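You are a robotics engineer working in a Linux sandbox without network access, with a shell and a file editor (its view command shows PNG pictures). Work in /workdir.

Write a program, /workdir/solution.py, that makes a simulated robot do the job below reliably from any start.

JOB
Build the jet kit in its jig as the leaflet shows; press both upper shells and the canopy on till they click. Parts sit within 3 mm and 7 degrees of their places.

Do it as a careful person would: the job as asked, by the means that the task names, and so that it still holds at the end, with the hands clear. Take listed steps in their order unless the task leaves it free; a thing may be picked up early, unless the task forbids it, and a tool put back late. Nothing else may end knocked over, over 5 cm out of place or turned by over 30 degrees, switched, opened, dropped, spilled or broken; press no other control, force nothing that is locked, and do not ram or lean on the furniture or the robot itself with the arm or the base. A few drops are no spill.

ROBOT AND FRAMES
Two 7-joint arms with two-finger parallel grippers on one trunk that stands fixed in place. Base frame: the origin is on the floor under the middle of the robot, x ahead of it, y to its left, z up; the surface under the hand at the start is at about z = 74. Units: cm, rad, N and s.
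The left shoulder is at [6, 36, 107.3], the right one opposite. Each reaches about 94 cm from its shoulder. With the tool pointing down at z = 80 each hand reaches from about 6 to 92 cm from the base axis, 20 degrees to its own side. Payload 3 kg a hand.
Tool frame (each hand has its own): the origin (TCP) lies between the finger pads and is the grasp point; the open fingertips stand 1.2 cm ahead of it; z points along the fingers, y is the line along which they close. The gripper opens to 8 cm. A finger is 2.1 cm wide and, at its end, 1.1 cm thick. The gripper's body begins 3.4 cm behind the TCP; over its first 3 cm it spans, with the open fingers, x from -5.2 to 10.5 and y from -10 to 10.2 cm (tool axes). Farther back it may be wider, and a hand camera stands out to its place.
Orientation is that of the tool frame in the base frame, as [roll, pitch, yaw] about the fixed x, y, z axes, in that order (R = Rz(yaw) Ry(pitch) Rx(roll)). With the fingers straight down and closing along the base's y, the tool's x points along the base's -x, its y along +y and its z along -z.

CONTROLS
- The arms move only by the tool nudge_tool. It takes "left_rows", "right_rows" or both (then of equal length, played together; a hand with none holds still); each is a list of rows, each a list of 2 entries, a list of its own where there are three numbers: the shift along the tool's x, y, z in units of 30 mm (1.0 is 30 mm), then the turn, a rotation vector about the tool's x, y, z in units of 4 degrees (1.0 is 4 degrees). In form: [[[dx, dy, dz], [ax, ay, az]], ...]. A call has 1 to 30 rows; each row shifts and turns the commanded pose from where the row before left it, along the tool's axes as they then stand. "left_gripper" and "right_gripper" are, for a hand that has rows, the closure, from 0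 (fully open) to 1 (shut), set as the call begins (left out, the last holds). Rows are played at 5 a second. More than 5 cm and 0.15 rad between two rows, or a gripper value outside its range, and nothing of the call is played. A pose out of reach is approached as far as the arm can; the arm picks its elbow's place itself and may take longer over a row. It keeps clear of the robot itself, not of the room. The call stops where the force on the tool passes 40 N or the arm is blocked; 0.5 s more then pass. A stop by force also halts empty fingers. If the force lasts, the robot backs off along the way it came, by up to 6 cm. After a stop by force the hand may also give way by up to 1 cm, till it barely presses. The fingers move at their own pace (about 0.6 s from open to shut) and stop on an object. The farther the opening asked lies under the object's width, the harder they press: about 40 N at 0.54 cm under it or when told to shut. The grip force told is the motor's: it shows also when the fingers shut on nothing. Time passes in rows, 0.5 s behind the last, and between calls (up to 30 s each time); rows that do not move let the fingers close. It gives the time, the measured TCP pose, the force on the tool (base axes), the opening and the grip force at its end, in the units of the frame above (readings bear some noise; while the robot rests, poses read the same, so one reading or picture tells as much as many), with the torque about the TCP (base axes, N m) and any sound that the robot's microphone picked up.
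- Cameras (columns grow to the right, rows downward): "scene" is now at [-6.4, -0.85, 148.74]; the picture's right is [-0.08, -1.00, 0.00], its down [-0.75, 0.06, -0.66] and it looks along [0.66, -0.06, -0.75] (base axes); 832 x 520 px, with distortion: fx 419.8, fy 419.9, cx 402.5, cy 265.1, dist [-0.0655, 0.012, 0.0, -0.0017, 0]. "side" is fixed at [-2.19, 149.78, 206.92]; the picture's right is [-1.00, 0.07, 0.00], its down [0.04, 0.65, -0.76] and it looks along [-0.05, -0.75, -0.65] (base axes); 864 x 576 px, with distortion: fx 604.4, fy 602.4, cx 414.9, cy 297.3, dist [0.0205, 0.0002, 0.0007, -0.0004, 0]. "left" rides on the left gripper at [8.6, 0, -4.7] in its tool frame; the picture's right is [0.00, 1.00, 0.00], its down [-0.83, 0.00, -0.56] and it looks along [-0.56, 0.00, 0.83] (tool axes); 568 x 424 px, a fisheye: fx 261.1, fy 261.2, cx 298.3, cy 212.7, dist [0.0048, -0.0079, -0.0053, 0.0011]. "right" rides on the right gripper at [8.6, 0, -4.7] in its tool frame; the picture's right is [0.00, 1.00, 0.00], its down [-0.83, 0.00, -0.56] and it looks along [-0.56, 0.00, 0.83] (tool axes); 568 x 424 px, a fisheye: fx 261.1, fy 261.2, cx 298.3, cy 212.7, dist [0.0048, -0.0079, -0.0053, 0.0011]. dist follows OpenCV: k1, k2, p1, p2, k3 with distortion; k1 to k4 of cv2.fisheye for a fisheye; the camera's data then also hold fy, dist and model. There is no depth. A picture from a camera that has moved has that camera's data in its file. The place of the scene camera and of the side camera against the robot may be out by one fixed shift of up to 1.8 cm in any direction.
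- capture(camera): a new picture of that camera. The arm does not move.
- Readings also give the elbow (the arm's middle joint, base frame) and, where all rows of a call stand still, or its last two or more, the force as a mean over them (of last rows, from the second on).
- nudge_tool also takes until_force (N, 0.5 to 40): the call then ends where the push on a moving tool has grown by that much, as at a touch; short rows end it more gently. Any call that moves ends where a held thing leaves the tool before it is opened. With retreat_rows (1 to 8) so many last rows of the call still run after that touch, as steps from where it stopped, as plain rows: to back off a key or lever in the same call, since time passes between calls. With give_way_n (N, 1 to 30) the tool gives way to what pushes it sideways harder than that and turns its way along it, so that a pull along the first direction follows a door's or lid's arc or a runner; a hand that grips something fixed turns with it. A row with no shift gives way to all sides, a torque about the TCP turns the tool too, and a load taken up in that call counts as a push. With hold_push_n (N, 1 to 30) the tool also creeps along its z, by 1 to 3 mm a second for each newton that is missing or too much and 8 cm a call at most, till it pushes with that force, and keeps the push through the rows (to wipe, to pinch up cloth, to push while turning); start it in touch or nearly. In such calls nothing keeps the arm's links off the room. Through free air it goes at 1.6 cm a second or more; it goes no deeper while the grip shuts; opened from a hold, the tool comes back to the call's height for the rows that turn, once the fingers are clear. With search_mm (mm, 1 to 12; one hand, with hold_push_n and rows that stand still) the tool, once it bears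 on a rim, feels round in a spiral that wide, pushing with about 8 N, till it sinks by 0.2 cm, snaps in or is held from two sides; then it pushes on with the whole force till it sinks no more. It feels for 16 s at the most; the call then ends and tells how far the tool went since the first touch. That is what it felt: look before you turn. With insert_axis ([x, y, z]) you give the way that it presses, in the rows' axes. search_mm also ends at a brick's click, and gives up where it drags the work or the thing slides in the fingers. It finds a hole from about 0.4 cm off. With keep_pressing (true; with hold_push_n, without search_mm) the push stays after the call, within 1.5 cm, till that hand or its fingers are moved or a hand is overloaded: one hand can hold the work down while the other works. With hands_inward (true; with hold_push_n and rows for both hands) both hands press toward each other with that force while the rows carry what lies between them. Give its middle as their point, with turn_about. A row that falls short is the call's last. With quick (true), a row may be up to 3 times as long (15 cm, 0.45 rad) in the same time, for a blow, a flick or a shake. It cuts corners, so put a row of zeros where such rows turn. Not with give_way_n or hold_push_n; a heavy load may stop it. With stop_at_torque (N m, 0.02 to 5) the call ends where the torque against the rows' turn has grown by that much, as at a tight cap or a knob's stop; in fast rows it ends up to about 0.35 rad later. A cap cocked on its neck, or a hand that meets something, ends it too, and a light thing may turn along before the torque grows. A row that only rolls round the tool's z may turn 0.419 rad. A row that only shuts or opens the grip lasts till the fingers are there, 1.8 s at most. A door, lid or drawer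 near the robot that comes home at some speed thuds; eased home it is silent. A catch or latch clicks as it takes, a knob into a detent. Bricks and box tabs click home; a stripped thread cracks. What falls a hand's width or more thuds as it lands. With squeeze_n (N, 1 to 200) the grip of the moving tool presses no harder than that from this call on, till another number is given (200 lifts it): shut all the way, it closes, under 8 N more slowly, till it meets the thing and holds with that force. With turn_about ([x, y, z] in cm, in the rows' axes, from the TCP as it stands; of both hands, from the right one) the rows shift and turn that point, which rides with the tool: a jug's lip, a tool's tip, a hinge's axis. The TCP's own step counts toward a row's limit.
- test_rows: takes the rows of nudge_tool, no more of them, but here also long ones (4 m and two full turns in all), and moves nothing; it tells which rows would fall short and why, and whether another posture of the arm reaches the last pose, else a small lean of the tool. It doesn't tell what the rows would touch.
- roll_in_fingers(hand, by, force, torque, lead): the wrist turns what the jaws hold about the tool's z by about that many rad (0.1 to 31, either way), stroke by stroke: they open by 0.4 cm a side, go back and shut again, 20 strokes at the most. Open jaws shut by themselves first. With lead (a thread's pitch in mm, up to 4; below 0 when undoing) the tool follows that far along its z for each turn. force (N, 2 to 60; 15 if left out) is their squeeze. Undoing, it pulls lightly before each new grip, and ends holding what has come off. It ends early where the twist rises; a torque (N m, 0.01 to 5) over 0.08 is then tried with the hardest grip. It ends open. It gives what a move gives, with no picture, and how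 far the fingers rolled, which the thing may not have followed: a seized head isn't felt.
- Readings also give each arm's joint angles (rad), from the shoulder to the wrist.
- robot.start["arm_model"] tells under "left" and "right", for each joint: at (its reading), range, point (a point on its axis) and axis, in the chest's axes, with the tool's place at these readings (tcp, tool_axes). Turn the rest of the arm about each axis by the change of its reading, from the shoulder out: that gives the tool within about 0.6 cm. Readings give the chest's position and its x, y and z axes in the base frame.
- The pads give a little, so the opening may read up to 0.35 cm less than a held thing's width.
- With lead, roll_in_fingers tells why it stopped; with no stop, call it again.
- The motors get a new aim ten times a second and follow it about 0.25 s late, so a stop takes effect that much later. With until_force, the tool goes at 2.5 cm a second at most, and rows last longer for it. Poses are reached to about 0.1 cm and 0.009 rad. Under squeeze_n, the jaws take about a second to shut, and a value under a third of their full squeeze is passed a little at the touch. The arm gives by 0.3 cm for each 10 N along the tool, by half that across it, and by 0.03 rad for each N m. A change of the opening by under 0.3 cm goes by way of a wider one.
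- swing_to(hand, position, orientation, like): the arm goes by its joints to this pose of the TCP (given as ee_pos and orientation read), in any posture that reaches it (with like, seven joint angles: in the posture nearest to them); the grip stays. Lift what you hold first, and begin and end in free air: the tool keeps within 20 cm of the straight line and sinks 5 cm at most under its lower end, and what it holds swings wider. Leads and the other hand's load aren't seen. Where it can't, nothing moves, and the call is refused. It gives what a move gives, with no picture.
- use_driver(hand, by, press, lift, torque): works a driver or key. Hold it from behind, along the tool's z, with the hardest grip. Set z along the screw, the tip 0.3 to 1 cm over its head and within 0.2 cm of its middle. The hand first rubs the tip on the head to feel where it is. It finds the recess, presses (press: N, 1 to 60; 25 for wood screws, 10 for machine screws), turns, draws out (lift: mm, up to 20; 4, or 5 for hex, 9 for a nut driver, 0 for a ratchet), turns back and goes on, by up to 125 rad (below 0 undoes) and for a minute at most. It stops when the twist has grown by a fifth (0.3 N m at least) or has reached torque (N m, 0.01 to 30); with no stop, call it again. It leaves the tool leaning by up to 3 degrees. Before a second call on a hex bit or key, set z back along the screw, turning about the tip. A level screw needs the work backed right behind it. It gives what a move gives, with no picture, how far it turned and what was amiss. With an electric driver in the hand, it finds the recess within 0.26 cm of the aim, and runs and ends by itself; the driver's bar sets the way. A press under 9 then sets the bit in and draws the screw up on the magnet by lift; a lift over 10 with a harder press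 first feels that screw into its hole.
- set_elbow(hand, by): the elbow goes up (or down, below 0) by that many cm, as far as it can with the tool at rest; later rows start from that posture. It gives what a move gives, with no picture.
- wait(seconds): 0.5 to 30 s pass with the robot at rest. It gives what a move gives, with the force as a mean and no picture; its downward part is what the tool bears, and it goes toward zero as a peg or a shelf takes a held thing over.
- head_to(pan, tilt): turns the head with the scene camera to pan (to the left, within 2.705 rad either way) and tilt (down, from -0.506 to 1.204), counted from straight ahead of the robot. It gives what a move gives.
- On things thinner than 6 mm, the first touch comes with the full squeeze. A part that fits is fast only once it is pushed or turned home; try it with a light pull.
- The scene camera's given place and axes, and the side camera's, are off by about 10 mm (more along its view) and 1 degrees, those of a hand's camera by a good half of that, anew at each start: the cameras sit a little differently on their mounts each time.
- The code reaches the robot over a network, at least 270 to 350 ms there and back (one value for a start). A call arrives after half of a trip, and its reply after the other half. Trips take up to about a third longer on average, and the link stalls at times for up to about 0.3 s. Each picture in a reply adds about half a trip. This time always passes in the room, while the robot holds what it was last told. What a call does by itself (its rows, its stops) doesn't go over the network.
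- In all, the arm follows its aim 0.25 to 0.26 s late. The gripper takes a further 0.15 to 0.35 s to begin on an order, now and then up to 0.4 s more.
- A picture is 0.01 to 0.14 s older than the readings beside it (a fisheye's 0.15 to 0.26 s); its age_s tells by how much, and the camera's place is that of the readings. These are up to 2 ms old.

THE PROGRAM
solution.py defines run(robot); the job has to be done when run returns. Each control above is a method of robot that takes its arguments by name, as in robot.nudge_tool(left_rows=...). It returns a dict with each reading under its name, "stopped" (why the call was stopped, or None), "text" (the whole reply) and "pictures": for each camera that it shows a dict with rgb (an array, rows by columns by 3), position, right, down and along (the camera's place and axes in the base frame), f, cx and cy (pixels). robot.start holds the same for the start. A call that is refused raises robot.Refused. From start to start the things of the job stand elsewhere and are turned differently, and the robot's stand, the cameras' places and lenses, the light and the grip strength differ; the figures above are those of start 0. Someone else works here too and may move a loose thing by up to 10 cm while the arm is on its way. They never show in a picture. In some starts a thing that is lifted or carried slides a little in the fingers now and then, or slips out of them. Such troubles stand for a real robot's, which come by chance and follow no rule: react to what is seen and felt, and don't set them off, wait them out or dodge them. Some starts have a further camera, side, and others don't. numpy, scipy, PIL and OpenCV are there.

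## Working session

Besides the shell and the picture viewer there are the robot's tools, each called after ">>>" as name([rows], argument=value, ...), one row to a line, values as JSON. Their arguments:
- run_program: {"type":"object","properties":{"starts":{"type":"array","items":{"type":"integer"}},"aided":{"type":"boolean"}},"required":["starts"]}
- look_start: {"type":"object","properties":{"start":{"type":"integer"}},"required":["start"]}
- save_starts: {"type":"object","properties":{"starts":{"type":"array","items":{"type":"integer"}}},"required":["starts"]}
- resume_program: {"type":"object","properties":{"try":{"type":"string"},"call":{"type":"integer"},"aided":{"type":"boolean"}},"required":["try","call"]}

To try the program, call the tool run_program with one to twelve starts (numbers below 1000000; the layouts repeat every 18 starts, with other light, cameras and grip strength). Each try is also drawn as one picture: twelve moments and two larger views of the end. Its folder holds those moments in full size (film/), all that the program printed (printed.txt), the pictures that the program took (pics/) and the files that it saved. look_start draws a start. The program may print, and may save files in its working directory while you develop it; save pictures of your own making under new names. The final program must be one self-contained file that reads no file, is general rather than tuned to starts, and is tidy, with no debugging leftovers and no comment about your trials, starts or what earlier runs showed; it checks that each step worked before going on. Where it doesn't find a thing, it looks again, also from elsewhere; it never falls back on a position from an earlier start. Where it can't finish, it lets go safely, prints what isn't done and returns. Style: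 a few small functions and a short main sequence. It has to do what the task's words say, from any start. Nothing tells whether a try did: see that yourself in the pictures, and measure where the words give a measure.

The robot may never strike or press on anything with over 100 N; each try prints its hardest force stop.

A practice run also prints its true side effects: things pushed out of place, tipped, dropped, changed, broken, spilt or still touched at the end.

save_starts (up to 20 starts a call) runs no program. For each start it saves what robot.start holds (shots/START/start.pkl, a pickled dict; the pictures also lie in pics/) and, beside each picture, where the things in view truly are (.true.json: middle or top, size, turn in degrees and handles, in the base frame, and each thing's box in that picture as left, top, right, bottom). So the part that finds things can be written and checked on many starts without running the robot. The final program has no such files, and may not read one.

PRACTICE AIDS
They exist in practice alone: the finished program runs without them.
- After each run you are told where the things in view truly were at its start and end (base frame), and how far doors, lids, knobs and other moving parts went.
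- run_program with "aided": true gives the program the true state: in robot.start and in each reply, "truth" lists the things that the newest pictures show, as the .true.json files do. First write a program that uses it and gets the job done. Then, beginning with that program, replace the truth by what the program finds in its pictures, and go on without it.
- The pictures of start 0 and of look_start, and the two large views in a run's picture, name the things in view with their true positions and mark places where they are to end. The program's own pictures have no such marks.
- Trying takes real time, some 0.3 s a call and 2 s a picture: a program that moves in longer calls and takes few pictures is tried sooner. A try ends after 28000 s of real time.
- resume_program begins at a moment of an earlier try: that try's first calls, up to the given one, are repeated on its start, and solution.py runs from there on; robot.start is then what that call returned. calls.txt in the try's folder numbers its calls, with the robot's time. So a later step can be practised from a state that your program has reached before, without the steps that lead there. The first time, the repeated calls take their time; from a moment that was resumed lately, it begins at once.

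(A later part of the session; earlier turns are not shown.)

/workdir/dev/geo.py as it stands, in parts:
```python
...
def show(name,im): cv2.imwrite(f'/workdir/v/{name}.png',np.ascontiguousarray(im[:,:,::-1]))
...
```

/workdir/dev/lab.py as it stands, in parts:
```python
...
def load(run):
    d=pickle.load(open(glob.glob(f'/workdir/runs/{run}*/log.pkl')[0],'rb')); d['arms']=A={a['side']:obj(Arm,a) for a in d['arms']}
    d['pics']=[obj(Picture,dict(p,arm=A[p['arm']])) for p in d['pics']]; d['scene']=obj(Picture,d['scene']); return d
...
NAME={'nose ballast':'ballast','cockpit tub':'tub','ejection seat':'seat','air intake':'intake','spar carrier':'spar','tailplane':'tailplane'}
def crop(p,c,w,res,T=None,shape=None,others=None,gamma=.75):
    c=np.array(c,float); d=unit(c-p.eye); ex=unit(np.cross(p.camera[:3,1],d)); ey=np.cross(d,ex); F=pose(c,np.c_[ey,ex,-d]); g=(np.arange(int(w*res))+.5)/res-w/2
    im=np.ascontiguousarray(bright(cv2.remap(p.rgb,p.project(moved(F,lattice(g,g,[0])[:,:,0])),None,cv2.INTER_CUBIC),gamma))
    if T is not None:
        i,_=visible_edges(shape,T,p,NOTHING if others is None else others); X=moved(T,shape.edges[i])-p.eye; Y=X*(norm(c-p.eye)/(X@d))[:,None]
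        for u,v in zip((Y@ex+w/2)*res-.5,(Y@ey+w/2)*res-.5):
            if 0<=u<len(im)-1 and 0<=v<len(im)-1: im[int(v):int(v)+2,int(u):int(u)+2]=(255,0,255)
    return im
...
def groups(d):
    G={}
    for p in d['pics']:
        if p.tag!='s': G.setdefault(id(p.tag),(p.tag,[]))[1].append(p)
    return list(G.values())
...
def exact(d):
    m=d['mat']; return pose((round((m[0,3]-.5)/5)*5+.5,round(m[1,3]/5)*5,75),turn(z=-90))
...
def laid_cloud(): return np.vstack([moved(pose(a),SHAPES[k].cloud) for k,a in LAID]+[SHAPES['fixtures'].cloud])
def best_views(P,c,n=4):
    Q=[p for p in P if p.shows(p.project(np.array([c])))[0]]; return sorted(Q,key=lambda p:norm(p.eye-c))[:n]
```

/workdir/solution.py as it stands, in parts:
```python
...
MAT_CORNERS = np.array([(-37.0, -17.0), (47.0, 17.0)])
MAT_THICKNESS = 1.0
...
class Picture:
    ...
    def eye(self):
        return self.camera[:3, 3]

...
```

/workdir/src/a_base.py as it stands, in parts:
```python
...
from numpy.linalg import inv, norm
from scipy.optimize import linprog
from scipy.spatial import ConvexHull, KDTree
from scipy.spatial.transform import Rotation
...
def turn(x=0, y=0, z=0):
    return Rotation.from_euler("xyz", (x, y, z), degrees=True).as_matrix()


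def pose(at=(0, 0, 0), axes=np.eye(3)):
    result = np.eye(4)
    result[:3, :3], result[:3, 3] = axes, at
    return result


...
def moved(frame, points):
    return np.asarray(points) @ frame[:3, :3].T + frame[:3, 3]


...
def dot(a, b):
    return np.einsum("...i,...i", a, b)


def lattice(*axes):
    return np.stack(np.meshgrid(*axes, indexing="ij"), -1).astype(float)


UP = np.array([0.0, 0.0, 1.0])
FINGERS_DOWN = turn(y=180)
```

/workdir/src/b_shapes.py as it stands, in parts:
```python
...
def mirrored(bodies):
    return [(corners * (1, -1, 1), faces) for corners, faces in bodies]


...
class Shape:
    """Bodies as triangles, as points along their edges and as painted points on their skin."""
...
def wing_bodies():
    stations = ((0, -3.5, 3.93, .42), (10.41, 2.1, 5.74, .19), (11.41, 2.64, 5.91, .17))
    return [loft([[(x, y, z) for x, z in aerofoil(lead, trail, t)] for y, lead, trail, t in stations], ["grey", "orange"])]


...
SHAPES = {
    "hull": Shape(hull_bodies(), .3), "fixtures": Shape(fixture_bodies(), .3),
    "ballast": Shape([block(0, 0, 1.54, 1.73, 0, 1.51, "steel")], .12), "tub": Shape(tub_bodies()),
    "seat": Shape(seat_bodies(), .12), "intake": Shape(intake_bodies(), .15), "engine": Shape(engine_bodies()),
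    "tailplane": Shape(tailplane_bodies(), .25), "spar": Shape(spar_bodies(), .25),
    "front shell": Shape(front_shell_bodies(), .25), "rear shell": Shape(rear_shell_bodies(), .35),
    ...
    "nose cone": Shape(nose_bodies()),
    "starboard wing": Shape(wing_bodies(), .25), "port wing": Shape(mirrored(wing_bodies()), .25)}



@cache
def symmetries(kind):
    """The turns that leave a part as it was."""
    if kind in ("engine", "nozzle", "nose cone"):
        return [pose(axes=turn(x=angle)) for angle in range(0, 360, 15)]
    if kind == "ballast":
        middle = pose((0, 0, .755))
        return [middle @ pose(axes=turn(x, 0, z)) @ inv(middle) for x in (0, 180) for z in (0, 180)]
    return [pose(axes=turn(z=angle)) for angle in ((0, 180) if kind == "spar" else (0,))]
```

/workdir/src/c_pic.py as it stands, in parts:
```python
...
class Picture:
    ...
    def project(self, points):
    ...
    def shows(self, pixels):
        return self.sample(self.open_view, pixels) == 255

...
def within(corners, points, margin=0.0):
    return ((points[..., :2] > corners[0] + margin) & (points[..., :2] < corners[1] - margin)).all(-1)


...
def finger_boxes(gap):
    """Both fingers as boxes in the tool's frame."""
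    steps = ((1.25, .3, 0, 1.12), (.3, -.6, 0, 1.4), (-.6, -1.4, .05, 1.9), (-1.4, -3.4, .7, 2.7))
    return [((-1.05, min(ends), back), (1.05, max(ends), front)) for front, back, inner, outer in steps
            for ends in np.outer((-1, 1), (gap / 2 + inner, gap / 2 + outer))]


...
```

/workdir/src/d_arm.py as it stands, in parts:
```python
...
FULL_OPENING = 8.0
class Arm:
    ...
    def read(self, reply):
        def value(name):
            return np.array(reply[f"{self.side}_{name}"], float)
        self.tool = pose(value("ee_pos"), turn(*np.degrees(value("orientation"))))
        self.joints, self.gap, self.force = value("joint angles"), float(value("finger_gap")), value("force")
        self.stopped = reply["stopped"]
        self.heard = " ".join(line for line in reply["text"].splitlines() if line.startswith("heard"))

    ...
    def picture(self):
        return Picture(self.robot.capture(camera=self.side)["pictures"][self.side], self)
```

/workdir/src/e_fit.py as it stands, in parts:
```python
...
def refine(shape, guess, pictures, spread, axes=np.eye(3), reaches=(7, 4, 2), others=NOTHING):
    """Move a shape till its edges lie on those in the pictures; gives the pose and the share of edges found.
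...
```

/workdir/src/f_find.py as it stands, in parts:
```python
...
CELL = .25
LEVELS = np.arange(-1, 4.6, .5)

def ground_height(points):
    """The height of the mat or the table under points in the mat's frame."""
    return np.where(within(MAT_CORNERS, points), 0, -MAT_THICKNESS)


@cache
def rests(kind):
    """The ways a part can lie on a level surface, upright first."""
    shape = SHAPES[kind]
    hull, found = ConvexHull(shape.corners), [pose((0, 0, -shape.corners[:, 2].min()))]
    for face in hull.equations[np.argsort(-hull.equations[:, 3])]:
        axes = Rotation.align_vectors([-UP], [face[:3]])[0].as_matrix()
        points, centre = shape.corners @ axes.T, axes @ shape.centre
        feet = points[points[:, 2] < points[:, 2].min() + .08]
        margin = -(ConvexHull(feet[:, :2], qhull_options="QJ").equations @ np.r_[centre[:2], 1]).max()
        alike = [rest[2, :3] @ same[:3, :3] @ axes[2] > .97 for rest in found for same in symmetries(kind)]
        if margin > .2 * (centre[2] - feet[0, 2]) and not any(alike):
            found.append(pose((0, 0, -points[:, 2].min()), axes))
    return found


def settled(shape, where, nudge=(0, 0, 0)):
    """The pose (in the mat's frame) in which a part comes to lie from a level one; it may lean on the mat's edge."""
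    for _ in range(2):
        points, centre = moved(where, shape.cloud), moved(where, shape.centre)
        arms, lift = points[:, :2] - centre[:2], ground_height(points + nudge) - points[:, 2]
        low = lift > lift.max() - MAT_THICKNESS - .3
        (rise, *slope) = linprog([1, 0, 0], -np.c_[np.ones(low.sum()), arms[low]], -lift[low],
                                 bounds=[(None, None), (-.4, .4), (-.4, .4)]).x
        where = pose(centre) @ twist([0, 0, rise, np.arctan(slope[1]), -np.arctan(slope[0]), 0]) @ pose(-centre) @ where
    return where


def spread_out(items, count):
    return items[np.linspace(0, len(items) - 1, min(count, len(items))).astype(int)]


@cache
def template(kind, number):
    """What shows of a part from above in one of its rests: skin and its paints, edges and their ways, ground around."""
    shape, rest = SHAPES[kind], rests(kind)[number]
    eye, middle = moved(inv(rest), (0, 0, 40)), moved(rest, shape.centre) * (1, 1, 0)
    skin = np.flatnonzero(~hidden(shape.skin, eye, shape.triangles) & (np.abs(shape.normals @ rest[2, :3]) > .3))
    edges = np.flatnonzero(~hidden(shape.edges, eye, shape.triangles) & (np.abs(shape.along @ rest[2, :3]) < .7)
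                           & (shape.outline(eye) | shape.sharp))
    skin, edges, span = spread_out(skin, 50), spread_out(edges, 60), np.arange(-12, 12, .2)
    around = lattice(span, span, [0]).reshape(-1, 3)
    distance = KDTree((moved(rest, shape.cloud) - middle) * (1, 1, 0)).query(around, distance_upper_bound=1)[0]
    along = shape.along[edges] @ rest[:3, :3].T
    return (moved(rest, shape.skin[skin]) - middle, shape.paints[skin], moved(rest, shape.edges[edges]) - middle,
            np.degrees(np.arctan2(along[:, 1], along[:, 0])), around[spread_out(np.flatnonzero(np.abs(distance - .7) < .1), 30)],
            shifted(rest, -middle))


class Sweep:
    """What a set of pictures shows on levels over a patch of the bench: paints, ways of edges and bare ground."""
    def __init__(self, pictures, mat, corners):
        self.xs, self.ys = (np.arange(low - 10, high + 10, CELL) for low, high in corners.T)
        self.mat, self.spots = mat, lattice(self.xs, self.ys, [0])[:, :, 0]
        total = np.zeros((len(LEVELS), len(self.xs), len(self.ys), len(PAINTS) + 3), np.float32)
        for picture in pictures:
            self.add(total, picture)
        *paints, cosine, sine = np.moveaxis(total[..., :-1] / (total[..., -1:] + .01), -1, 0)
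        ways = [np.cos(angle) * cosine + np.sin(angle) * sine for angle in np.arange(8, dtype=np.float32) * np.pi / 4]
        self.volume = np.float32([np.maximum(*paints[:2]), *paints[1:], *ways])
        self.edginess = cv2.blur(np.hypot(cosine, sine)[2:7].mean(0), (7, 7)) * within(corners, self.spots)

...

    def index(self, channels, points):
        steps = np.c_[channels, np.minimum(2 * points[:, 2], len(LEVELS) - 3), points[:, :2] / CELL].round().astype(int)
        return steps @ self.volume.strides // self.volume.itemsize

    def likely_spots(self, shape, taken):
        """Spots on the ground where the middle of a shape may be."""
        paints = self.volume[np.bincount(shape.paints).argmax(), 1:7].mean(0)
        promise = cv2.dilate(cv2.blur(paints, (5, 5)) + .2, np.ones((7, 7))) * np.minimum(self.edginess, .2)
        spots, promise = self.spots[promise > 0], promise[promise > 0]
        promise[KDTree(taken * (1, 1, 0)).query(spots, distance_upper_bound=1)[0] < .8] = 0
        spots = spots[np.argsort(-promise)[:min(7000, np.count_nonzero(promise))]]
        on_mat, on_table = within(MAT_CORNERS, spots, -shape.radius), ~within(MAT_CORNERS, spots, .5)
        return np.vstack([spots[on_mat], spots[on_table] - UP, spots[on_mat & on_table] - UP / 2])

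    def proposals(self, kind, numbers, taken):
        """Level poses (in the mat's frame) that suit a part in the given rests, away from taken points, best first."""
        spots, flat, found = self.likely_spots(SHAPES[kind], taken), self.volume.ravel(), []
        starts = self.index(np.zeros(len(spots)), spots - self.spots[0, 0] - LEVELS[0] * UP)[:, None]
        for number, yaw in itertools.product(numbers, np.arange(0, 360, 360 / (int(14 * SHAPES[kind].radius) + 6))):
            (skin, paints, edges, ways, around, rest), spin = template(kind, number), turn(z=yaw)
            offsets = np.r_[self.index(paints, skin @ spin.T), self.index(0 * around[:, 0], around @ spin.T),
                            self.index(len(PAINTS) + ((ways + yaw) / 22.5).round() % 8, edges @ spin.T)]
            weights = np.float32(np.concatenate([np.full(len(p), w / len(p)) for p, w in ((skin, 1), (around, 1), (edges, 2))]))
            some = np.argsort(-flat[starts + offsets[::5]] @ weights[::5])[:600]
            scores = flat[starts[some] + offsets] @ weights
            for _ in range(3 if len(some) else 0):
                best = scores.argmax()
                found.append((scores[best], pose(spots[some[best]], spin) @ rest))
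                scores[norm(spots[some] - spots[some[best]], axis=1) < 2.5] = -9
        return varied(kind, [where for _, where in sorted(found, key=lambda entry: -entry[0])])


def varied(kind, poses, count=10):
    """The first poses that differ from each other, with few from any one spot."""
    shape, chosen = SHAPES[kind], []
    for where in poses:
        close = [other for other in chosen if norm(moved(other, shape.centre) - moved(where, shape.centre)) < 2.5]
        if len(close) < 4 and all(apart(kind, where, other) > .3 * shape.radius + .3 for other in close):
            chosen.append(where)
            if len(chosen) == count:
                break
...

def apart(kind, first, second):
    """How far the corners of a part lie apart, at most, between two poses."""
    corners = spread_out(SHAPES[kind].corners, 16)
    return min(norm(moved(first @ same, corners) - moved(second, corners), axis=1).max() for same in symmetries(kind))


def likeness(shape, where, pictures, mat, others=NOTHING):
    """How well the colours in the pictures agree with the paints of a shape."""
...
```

```bash
cd /workdir; cat > /tmp/t2.py <<'E'
exec(open('/workdir/dev/lab.py').read())
rows=[]
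for r,k in ((18,'seat'),(31,'seat'),(24,'seat'),(22,'spar'),(27,'tailplane')):
  d=load(f'022_start{r}'); P=[p for p in d['pics'] if p.tag=='s']; M=exact(d); F=pickle.load(open(f'/tmp/found{r}.pkl','rb')); sh=SHAPES[k]
  W=[w for kk,w in F if kk==k]
  for q,G in groups(d):
    if NAME.get(q['name'])!=k: continue
    c=np.array(q['centre'])
    if min(norm(moved(w,(sh.corners.min(0)+sh.corners.max(0))/2)-c) for w in W)<.5: continue
    print(r,k,moved(inv(M),c),q['yaw'],q['tilt'],q['size'])
    w=6 if k=='seat' else 22
    rows.append(np.hstack([crop(p,c,w,200/w)[:200,:200] for p in best_views(P,c)+G[:3]]))
show('a',np.vstack([np.pad(r,((0,0),(0,1400-r.shape[1]),(0,0))) for r in rows]))
E
python3 /tmp/t2.py
```

```text
18 seat [  8.3 -18.3   0.5] -111.0 0 [1.4, 1.4, 3.0]
31 seat [ 15.1 -18.1   0.5] -78.0 0 [1.4, 1.4, 3.0]
24 seat [-21.5 -19.4  -0.3] -163.0 90 [1.4, 1.4, 3.0]
22 spar [-21.   18.6   0.7] -75.0 22 [2.8, 16.4, 2.3]
27 tailplane [-39.1  13.7   0.4] 39.0 15 [5.7, 19.0, 1.8]
```

View /workdir/v/a.png

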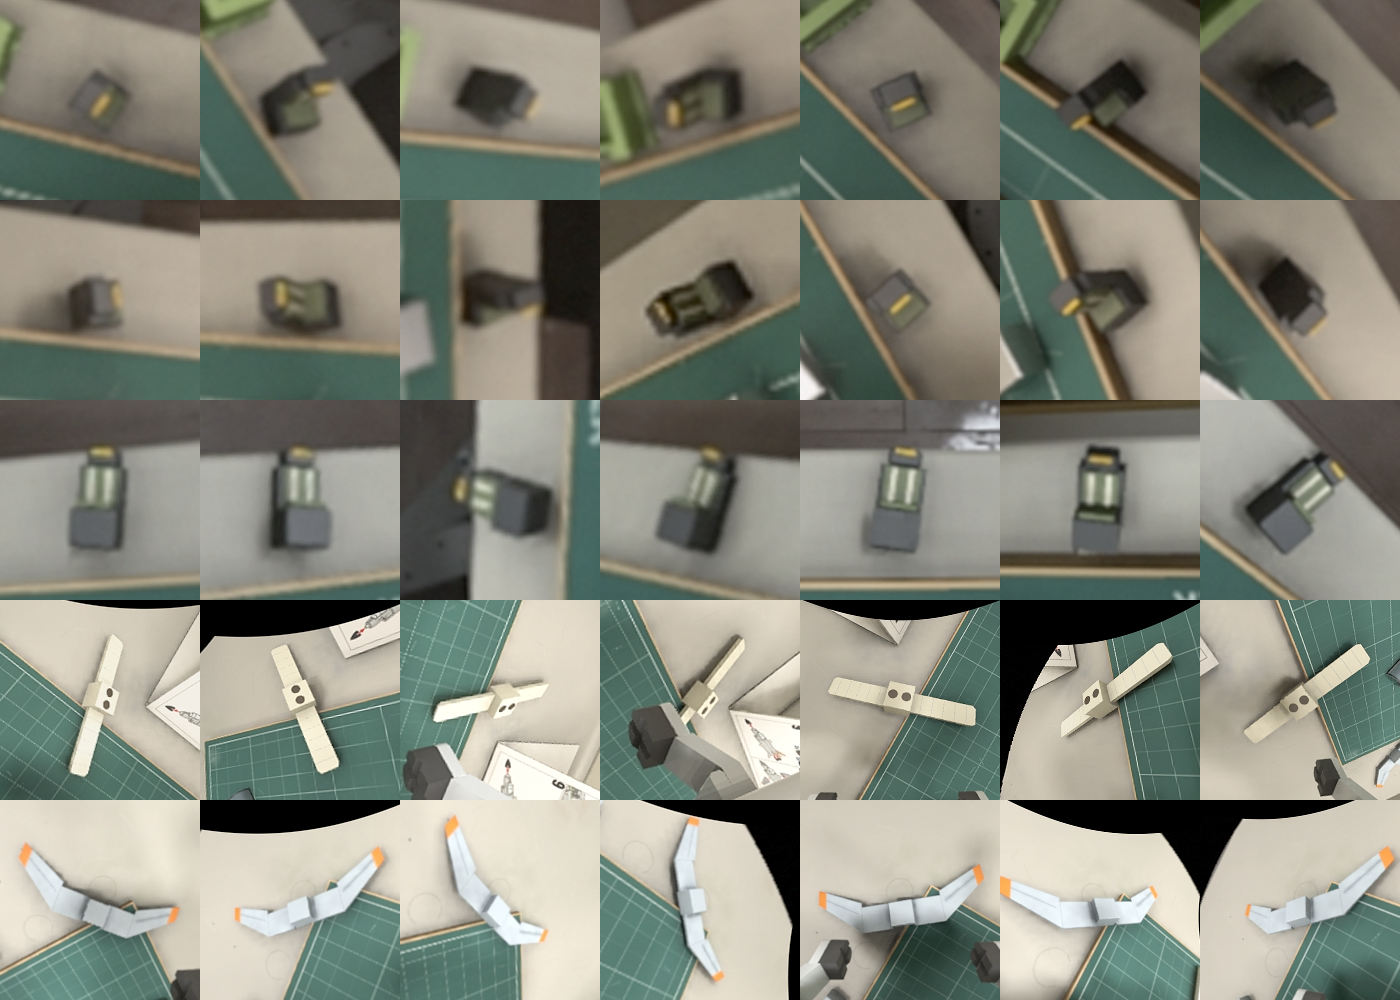

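```bash
cd /workdir; python3 - <<'E'
p='/workdir/src/f_find.py'; s=open(p).read()
a=s.index("def settled("); b=s.index("def spread_out")
s=s[:a]+'''def leanings(kind):
    """The ways an upright part can lean on the edge of the mat."""
    shape, found = SHAPES[kind], []
    for axis, lever in zip(np.eye(3), np.ptp(shape.corners, axis=0)[1::-1] / 2):
        step = min(20, np.degrees(1.3 / lever))
        found += [rests(kind)[0] @ pose(shape.centre, turn(*axis * angle * side)) @ pose(-shape.centre)
                  for angle in np.arange(step, 28, step) for side in (-1, 1)]
    return found


'''+s[b:]
s=s.replace('''def template(kind, number):
    """What shows of a part from above in one of its rests: skin and its paints, edges and their ways, ground around."""
    shape, rest = SHAPES[kind], rests(kind)[number]
''','''def templates(kind):
    return [(template(SHAPES[kind], rest), rest_is_level) for poses, rest_is_level in ((rests(kind), True), (leanings(kind), False))
            for rest in poses]


def template(shape, rest):
    """What shows of a resting part from above: skin and its paints, edges and their ways, and the ground around."""
''')
a=s.index("    def index(self"); b=s.index("def apart(")
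s=s[:a]+'''    def index(self, channels, points):
        levels = np.clip(2 * (points[:, 2] - LEVELS[0]), 0, len(LEVELS) - 1)
        return np.c_[channels, levels, points[:, :2] / CELL].round().astype(int) @ self.volume.strides // self.volume.itemsize

    def likely_spots(self, shape, taken):
        """Spots where the middle of a shape may be."""
        paints = self.volume[np.bincount(shape.paints).argmax(), 1:7].mean(0)
        promise = cv2.dilate(cv2.blur(paints, (5, 5)) + .2, np.ones((7, 7))) * np.minimum(self.edginess, .2)
        spots, promise = self.spots[promise > 0], promise[promise > 0]
        promise[KDTree(taken * (1, 1, 0)).query(spots, distance_upper_bound=1)[0] < .8] = 0
        return spots[np.argsort(-promise)[:min(7000, np.count_nonzero(promise))]]

    def matches(self, pattern, spots, base, yaws):
        """The best spots for a template on a level, at each yaw, with their scores."""
        skin, paints, edges, ways, around, rest = pattern
        points, flat = np.vstack([skin, around, edges]) + base * UP, self.volume.ravel()
        weights = np.float32(np.concatenate([np.full(len(p), w / len(p)) for p, w in ((skin, 1.5), (around, .8), (edges, 2))]))
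        starts = self.index(0 * spots[:, 0], spots - self.spots[0, 0] + LEVELS[0] * UP)[:, None]
        for yaw in yaws if len(spots) else ():
            channels = np.r_[paints, 0 * around[:, 0], len(PAINTS) + ((ways + yaw) / 22.5).round() % 8]
            offsets = self.index(channels, points @ turn(z=yaw).T)
            some = np.argsort(-flat[starts + offsets[::5]] @ weights[::5])[:300]
            scores = flat[starts[some] + offsets] @ weights
            for _ in range(3):
                best = scores.argmax()
                yield scores[best], pose(spots[some[best]] + base * UP, turn(z=yaw)) @ rest
                scores[norm(spots[some] - spots[some[best]], axis=1) < 2.5] = -9

    def proposals(self, kind, taken):
        """For the few best sites away from taken points, the poses (in the mat's frame) that suit a part best."""
        shape, found, sites = SHAPES[kind], [], []
        spots, yaws = self.likely_spots(shape, taken), np.arange(0, 360, 360 / (int(14 * shape.radius) + 6))
        on_mat, on_table = within(MAT_CORNERS, spots, -.5), ~within(MAT_CORNERS, spots, .5)
        at_edge = within(MAT_CORNERS, spots, -shape.radius) & ~within(MAT_CORNERS, spots, 1)
        for pattern, level in templates(kind):
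            for allowed, base in ((on_mat, 0), (on_table, -MAT_THICKNESS)) if level else ((at_edge, -MAT_THICKNESS / 2),):
                found += self.matches(pattern, spots[allowed], base, yaws)
        for _, where in sorted(found, key=lambda entry: -entry[0])[:400]:
            site = next((site for site in sites if norm((site[0] - where)[:3] @ np.r_[shape.centre, 1]) < 3), None)
            if site is None:
                sites.append([where])
            elif len(site) < 6 and all(apart(kind, where, other) > .2 * shape.radius + .5 for other in site):
                site.append(where)
        return sites[:5]


'''+s[b:]
s+='''

@dataclass
class Match:
    where: np.ndarray
    quality: float


def nearest(pictures, point, count=4):
    showing = [picture for picture in pictures if picture.shows(picture.project(point[None]))[0]]
    return sorted(showing, key=lambda picture: norm(picture.eye - point))[:count]


def matched(kind, guess, pictures, mat, spread=(.5, .5, .4, 8, 8, 8), others=NOTHING):
    shape = SHAPES[kind]
    pictures = nearest(pictures, moved(guess, shape.centre))
    where, support = refine(shape, guess, pictures, spread, others=others)
    return Match(where, support * likeness(shape, where, pictures, mat, others))


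def best_of(matches):
    return max(matches, key=lambda match: match.quality, default=Match(np.eye(4), 0))


def search(kind, sweep, taken):
    """The best match for a part in the pictures of a sweep."""
    def tried(guess):
        return matched(kind, sweep.mat @ guess, sweep.pictures, sweep.mat)
    sites = sorted(((tried(first), rest) for first, *rest in sweep.proposals(kind, taken)), key=lambda site: -site[0].quality)
    return best_of(match for first, rest in sites[:2] for match in [first, *map(tried, rest)])
'''
s=s.replace("self.mat, self.spots = mat, lattice","self.pictures, self.mat, self.spots = pictures, mat, lattice")
open(p,'w').write(s)
p='/workdir/src/a_base.py'; s=open(p).read()
s=s.replace("from scipy.optimize import linprog\n","")
open(p,'w').write(s)
E
cat > /tmp/t.py <<'E'
exec(open('/workdir/dev/lab.py').read())
for r in sys.argv[1:]:
  d=load(f'022_start{r}'); P=[p for p in d['pics'] if p.tag=='s']; M=exact(d); t0=time.time()
  t=time.time(); S=Sweep(P,M,np.array([(-58,-20.8),(62,27.)])); o=f'{r} {time.time()-t:.0f}s'
  taken=laid_cloud(); found=[]
  for k in ('rear shell','tailplane','spar','front shell','canopy','tub','intake','intake','seat','seat','ballast'):
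    sh=SHAPES[k]; m=search(k,S,taken); w=m.where
    TT=[np.array(q['centre']) for q in d['truth'] if NAME.get(q['name'])==k]
    c=moved(w,(sh.corners.min(0)+sh.corners.max(0))/2); e=min([norm(c-x) for x in TT]+[9.9])
    taken=np.vstack([taken,moved(inv(M)@w,sh.cloud)]); found.append((k,w))
    o+=f' | {k[:4]} {m.quality*100:.0f}'+(f' E{e:.1f}@{moved(inv(M),c).round()}' if TT and e>.25 else '')+(f' t{np.degrees(np.arccos(w[2,2])):.0f}' if w[2,2]<.995 else '')
  print(o,f'{time.time()-t0:.0f}s',flush=True); pickle.dump(found,open(f'/tmp/found{r}.pkl','wb'))
E
export OMP_NUM_THREADS=1 OPENBLAS_NUM_THREADS=1; python3 /tmp/t.py 18 19 21 22 24 > /tmp/o1 & python3 /tmp/t.py 25 27 28 31 35 > /tmp/o2; wait; cat /tmp/o1 /tmp/o2
```

```text
18 9s | rear 48 | tail 58 | spar 58 | fron 44 | cano 56 t6 | tub 37 | inta 55 | inta 50 | seat 40 | seat 39 | ball 45 t91 48s
19 11s | rear 43 | tail 53 t8 | spar 57 | fron 43 | cano 54 t22 | tub 43 | inta 58 | inta 58 | seat 30 | seat 28 | ball 40 47s
21 11s | rear 56 | tail 62 | spar 48 | fron 45 | cano 51 | tub 53 | inta 53 t88 | inta 44 | seat 55 | seat 39 | ball 39 46s
22 10s | rear 47 | tail 62 | spar 62 t21 | fron 61 t18 | cano 62 | tub 42 | inta 61 | inta 47 | seat 43 | seat 40 | ball 42 48s
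24 10s | rear 52 | tail 56 | spar 57 | fron 43 | cano 51 | tub 48 | inta 56 | inta 41 t91 | seat 58 | seat 45 t90 | ball 39 t93 46s
25 10s | rear 51 | tail 68 | spar 58 | fron 43 | cano 51 | tub 52 t17 | inta 58 | inta 57 | seat 49 | seat 38 | ball 36 t90 50s
27 9s | rear 45 | tail 51 t16 | spar 56 | fron 42 | cano 52 | tub 45 E0.5@[ -2. -10.   0.] t179 | inta 52 | inta 46 t91 | seat 35 | seat 32 | ball 45 t93 45s
28 11s | rear 49 | tail 64 | spar 50 | fron 43 | cano 57 | tub 45 | inta 61 | inta 54 | seat 40 | seat 30 | ball 39 47s
31 9s | rear 46 | tail 61 | spar 56 | fron 47 t7 | cano 45 | tub 41 | inta 52 | inta 52 | seat 41 | seat 32 | ball 38 E0.3@[ 15. -14.   1.] t91 44s
35 10s | rear 54 | tail 52 | spar 51 | fron 47 | cano 47 | tub 47 | inta 56 | inta 51 | seat 58 | seat 39 | ball 40 t91 47s
```

```bash
cd /workdir
python3 - <<'E'
p='/workdir/src/b_shapes.py'; s=open(p).read()
a=s.index("@cache\ndef symmetries")
s=s[:a]+'''ROUND = ("engine", "nozzle", "nose cone")


@cache
def symmetries(kind):
    """The turns that leave a part as it was, other than the roll of a round one."""
    flips = {"ballast": [(0, 0, 180), (180, 0, 0), (0, 180, 0)], "spar": [(0, 0, 180)]}.get(kind, [])
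    middle = pose((0, 0, SHAPES[kind].corners[:, 2].max() / 2))
    return [np.eye(4)] + [middle @ pose(axes=turn(*flip)) @ inv(middle) for flip in flips]
'''
s=s.replace('''"port wing": Shape(mirrored(wing_bodies()), .25)}


ROUND''','''"port wing": Shape(mirrored(wing_bodies()), .25)}
ROUND''')
open(p,'w').write(s)
p='/workdir/src/f_find.py'; s=open(p).read()
s=s.replace("if margin > .2 * (centre[2] - feet[0, 2]) and not any(alike):","if margin > .2 * (centre[2] - feet[0, 2]) and not any(alike) and (kind not in ROUND or abs(axes[2, 0]) > .9):")
s=s.replace('''    return Match(where, support * likeness(shape, where, pictures, mat, others))
''','''    upright = where[2, 2] > .8 or kind in ROUND
    return Match(where, support * likeness(shape, where, pictures, mat, others) * (1 if upright else .85))
''')
a=s.index("def ground_height("); b=s.index("@cache\ndef rests")
s=s[:a]+s[b:]
open(p,'w').write(s)
E
cat > src/g_kit.py <<'E'


# ---------------------------------------------------------------- the kit

@dataclass(frozen=True)
class Step:
    """A part's place in the frame of the part that takes it, how far it goes in, and which way."""
    kind: str
    at: tuple
    depth: float
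    host: str = "hull"
    way: tuple = (0, 0, -1)
    clicks: bool = False


LEAFLET = [
    Step("tub", (-4.01, 0, 2.62), .35), Step("ballast", (-8.59, 0, 2.62), .36),
    Step("seat", (-1.39, 0, .35), 1.21, "tub"), Step("seat", (1.39, 0, .35), 1.21, "tub"),
    Step("intake", (-1.91, 3.09, 2.62), .27), Step("intake", (-1.91, -3.09, 2.62), .27),
    Step("engine", (11, 1.7, 3.62), .68), Step("engine", (11, -1.7, 3.62), .68),
    Step("tailplane", (16.65, 0, 2.62), .3), Step("spar", (5.39, 0, 2.62), .45),
    Step("front shell", (-4.88, 0, 2.6), 2.4, clicks=True), Step("rear shell", (.42, 0, 2.6), 2.6, clicks=True),
    Step("fin", (15.28, 2.62, 2.75), .86, "rear shell"), Step("fin", (15.28, -2.62, 2.75), .86, "rear shell"),
    Step("canopy", (.87, 0, 2.36), 1.1, "front shell", clicks=True),
    Step("nozzle", (19, 1.7, 3.87), 1.5, way=(-1, 0, 0)), Step("nozzle", (19, -1.7, 3.87), 1.5, way=(-1, 0, 0)),
    Step("nose cone", (-10.41, 0, 3.4), 1.6, way=(1, 0, 0)),
    Step("starboard wing", (0, 4.3, .96), 3.9, "spar", (0, -1, 0)), Step("port wing", (0, -4.3, .96), 3.9, "spar", (0, 1, 0))]

# Where the rests on the mat hold a part, if it lies in one.
CRADLES = {"engine": [(11.17, -11, 1), (20.97, -11, 1)], "nozzle": [(27.84, -12.47, 1.1), (33.64, -12.47, 1.1)],
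           "fin": [(41.35, -8.15, 0), (41.35, -12.95, 0)], "nose cone": [(-15.5, -13.03, 1.72)],
           "starboard wing": [(39.75, .5, 1.74)], "port wing": [(29.78, 13, 1.74)], "hull": [(0, 0, 0)]}


@dataclass(frozen=True)
class Pinch:
    """Two opposite faces of a part: their middle, their turn from facing y, and their length and height."""
    middle: tuple
    facing: tuple
    size: tuple
    cost: float = 0
    least_bite: float = .45


SIDES, ENDS, FLATS = (0, 0, 0), (0, 0, 90), (90, 0, 0)
PINCHES = {
    "tub": [Pinch((0, 0, .8), SIDES, (5, 1.5)), Pinch((0, 0, .9), ENDS, (2.5, 1.3), .5)],
    "ballast": [Pinch((0, 0, .75), SIDES, (1.5, 1.5)), Pinch((0, 0, .75), ENDS, (1.7, 1.5))],
    "seat": [Pinch((.38, 0, 1.9), SIDES, (.6, 1.25), least_bite=.7), Pinch((0, 0, .65), SIDES, (1.3, 1.3), .5),
             Pinch((.34, 0, 2.15), ENDS, (.9, 1.4), 1, .7), Pinch((0, 0, .65), ENDS, (1.3, 1.3), .5)],
    "intake": [Pinch((0, 0, 1.2), SIDES, (3.4, 2.1)), Pinch((0, 0, 2), ENDS, (1.45, .65), 1.5, .8),
               Pinch((0, 0, 1.14), FLATS, (3.4, 1.45), .5)],
    "engine": [Pinch((0, 0, 0), ENDS, (1.1, 1.1), least_bite=.7), Pinch((.6, 0, 0), SIDES, (3, .6), 1.5, .6)],
    "tailplane": [Pinch((0, 0, 1.4), ENDS, (2.3, .85)), Pinch((0, 0, 1.4), SIDES, (2.3, .85), .2)],
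    "spar": [Pinch((0, 0, 1.5), ENDS, (2.8, 1.7)), Pinch((0, 0, 1.8), SIDES, (2.8, 1.1), .2)],
    "front shell": [Pinch((-1, 0, 1.25), SIDES, (4.5, 1.9), least_bite=.8)],
    "rear shell": [Pinch((6.8, 0, 3.4), SIDES, (4.5, .9), least_bite=.8)],
    "fin": [Pinch((1, 0, 3.4), SIDES, (2.2, 2.2), least_bite=1)],
    "canopy": [Pinch((.3, 0, .7), SIDES, (3, 1.1), least_bite=.7)],
    "nozzle": [Pinch((1.4, 0, 0), (roll, 0, 0), (1.6, .6), least_bite=.6) for roll in (0, -12, 12, -24, 24)],
    "nose cone": [Pinch((-1, 0, 0), (roll, 0, 0), (1.8, .6), least_bite=.6) for roll in (0, -15, 15)],
    **{kind: [Pinch((1.7, side * 4.2, 0), (0, 0, 90 - side * sweep), (3, .6), cost, .75) for sweep, cost in ((19, 0), (12, .3))]
       for kind, side in (("starboard wing", 1), ("port wing", -1))},
    "fixtures": [Pinch((9.8, -11, .3), SIDES, (2.4, .4), least_bite=.3)]}
SQUEEZE = {"front shell": 40, "rear shell": 40, "fixtures": 60, "fin": 25, "canopy": 25, "nozzle": 25, "nose cone": 25,
           "starboard wing": 25, "port wing": 25}
FINGERTIP, PAD_HALF_WIDTH, PAD_BACK = 1.25, 1.05, -.6


def hand_boxes(closed, opened):
    """The gripper as boxes in the tool's frame, with all that its fingers sweep between two openings."""
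    fingers = [(np.minimum(a[0], b[0]), np.maximum(a[1], b[1])) for a, b in zip(finger_boxes(closed), finger_boxes(opened))]
    return np.array(fingers + [((-2.1, -10.2, -11), (2.1, 10.2, -3.4)), ((-5.3, -1.6, -11), (0, 1.6, -4.4)),
                               ((0, -1.5, -8.5), (11, 1.5, -4.8)), ((-4.4, -4.4, -24), (4.4, 4.4, -9))])


def distance_to(boxes, points, most):
    """How near any of the points comes to any of the boxes, up to a limit."""
    points = points[((points > boxes[:, 0].min(0) - most) & (points < boxes[:, 1].max(0) + most)).all(1)]
    outside = np.maximum(np.maximum(boxes[:, :1] - points, points - boxes[:, 1:]), 0)
    return np.sqrt(dot(outside, outside).min(initial=most ** 2))


@dataclass(frozen=True, eq=False)
class Grip:
    """A pose of the tool in a part's frame; grips of one family differ only by small shifts."""
    tool: np.ndarray
    width: float
    cost: float
    family: tuple


def pad_places(pinch, axes):
    """Places of the TCP (along the tool's axes) at which the pads cover enough of a pinch's faces, with their costs."""
    face = lattice(np.linspace(-.5, .5, 11), [0], np.linspace(-.5, .5, 9)).reshape(-1, 3) * (pinch.size[0], 0, pinch.size[1])
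    face, middle = (face @ turn(*pinch.facing).T + pinch.middle) @ axes, np.array(pinch.middle) @ axes
    reach = np.ptp(face[:, 0]) / 2 // .5 * .5
    for bite, aside in itertools.product(pinch.least_bite + np.array([0, .3, .65, 1.1]), np.arange(-reach, reach + .1, .5)):
        tcp = np.array([middle[0] + aside, middle[1], face[:, 2].min() + bite - FINGERTIP])
        covered = face[under_pads(face - tcp)]
        share = len(covered) / len(face) * np.prod(pinch.size) / min(2, np.prod(pinch.size))
        if share > .3:
            yield tcp, pinch.cost + .6 / min(share, 1.2) + .5 * norm(covered.mean(0) - middle)


def under_pads(points, margin=0.0):
    return (np.abs(points[:, 0]) < PAD_HALF_WIDTH + margin) & (points[:, 2] > PAD_BACK) & (points[:, 2] < FINGERTIP + margin)


@cache
def grips(kind):
    """All ways to hold a part in which only the pads touch it, and only on the faces of a pinch."""
    points, found = np.vstack([SHAPES[kind].skin, SHAPES[kind].edges]), []
    for pinch in PINCHES[kind]:
        points = points[norm(points - pinch.middle, axis=1) < 3] if kind == "fixtures" else points
        across = (points - pinch.middle) @ turn(*pinch.facing)
        widest = np.ptp(across[(np.abs(across[:, ::2]) < np.array(pinch.size) / 2 + .1).all(1), 1]) + .2
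        for lean in range(0, 360, 6):
            axes = turn(*pinch.facing) @ turn(y=lean) @ FINGERS_DOWN
            for tcp, cost in pad_places(pinch, axes):
                local = points @ axes - tcp
                between_pads = local[under_pads(local, .1), 1]
                width, off = np.ptp(between_pads), (0, (between_pads.min() + between_pads.max()) / 2, 0)
                for flip in (0, 180) if width < min(widest, FULL_OPENING - .8) else ():
                    if distance_to(hand_boxes(width + .7, width + .7), (local - off) @ turn(z=flip), .3) > .25:
                        found.append(Grip(pose(axes @ (tcp + off), axes @ turn(z=flip)), width, cost, (pinch, lean, flip)))
    return found
E
cat > /tmp/t2.py <<'E'
exec(open('/workdir/dev/lab.py').read())
for k in PINCHES:
    t=time.time(); G=grips(k); o=f'{k} {len(G)} {time.time()-t:.1f}s'
    for p in PINCHES[k][:4]:
        g=[g for g in G if g.family==(p,0,0)]
        if g: g=min(g,key=lambda g:g.cost); o+=f' | {g.tool[:3,3]} w{g.width:.2f} c{g.cost:.2f}'
        else: o+=' | -'
    print(o)
E
python3 /tmp/t2.py
```

```text
tub 3436 10.3s | [-0.    0.    1.25] w2.58 c0.50 | [-0.   -0.    1.25] w5.95 c1.00
ballast 2552 4.8s | [-0.   0.   1.2] w1.73 c0.53 | [-0.  -0.   1.2] w1.54 c0.50
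seat 4734 11.7s | [0.38 0.   2.42] w1.36 c0.60 | [-0.  0.  1.] w1.36 c1.10 | [-0.   0.   2.3] w1.34 c1.60 | [-0. -0.  1.] w1.34 c1.10
intake 4952 8.7s | [-0.    0.    1.95] w1.47 c0.70 | [-0.44  0.    2.78] w4.46 c2.10 | [-0.   -0.43  1.15] w2.31 c1.00
engine 2866 8.7s | [-0.   -0.    0.45] w6.64 c0.60 | [0.6  0.   0.65] w2.00 c2.44
tailplane 208 1.1s | [-0.   -0.    2.33] w2.39 c0.85 | [-0.    0.    2.62] w2.39 c1.63
spar 1152 4.2s | [-0.   -0.    2.05] w2.80 c0.55 | [-0.    0.    2.85] w2.80 c1.22
front shell 2338 8.3s | [-1.    0.    1.55] w3.88 c0.50
rear shell 132 1.8s | [6.8 0.  4.3] w2.25 c0.76
fin 2328 4.7s | [1.   0.   3.65] w0.42 c0.50
canopy 2008 5.3s | [0.3  0.   1.15] w3.14 c0.57
nozzle 6240 16.7s | [1.4  0.   0.65] w2.30 c0.60 | [1.4  0.14 0.64] w2.28 c0.60 | [ 1.4  -0.14  0.64] w2.28 c0.60 | [1.4  0.26 0.59] w2.28 c0.60
nose cone 3456 12.4s | [-1.    0.    0.65] w3.39 c0.60 | [-1.    0.17  0.63] w3.39 c0.60 | [-1.   -0.17  0.63] w3.39 c0.60
starboard wing 1912 7.4s | [1.86 4.15 0.8 ] w5.94 c0.94 | [1.69 4.2  0.8 ] w5.94 c1.24
port wing 1912 7.3s | [ 1.86 -4.15  0.8 ] w5.94 c0.94 | [ 1.69 -4.2   0.8 ] w5.94 c1.24
fixtures 1080 1.5s | [  9.8  -11.     1.15] w2.55 c0.73
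```

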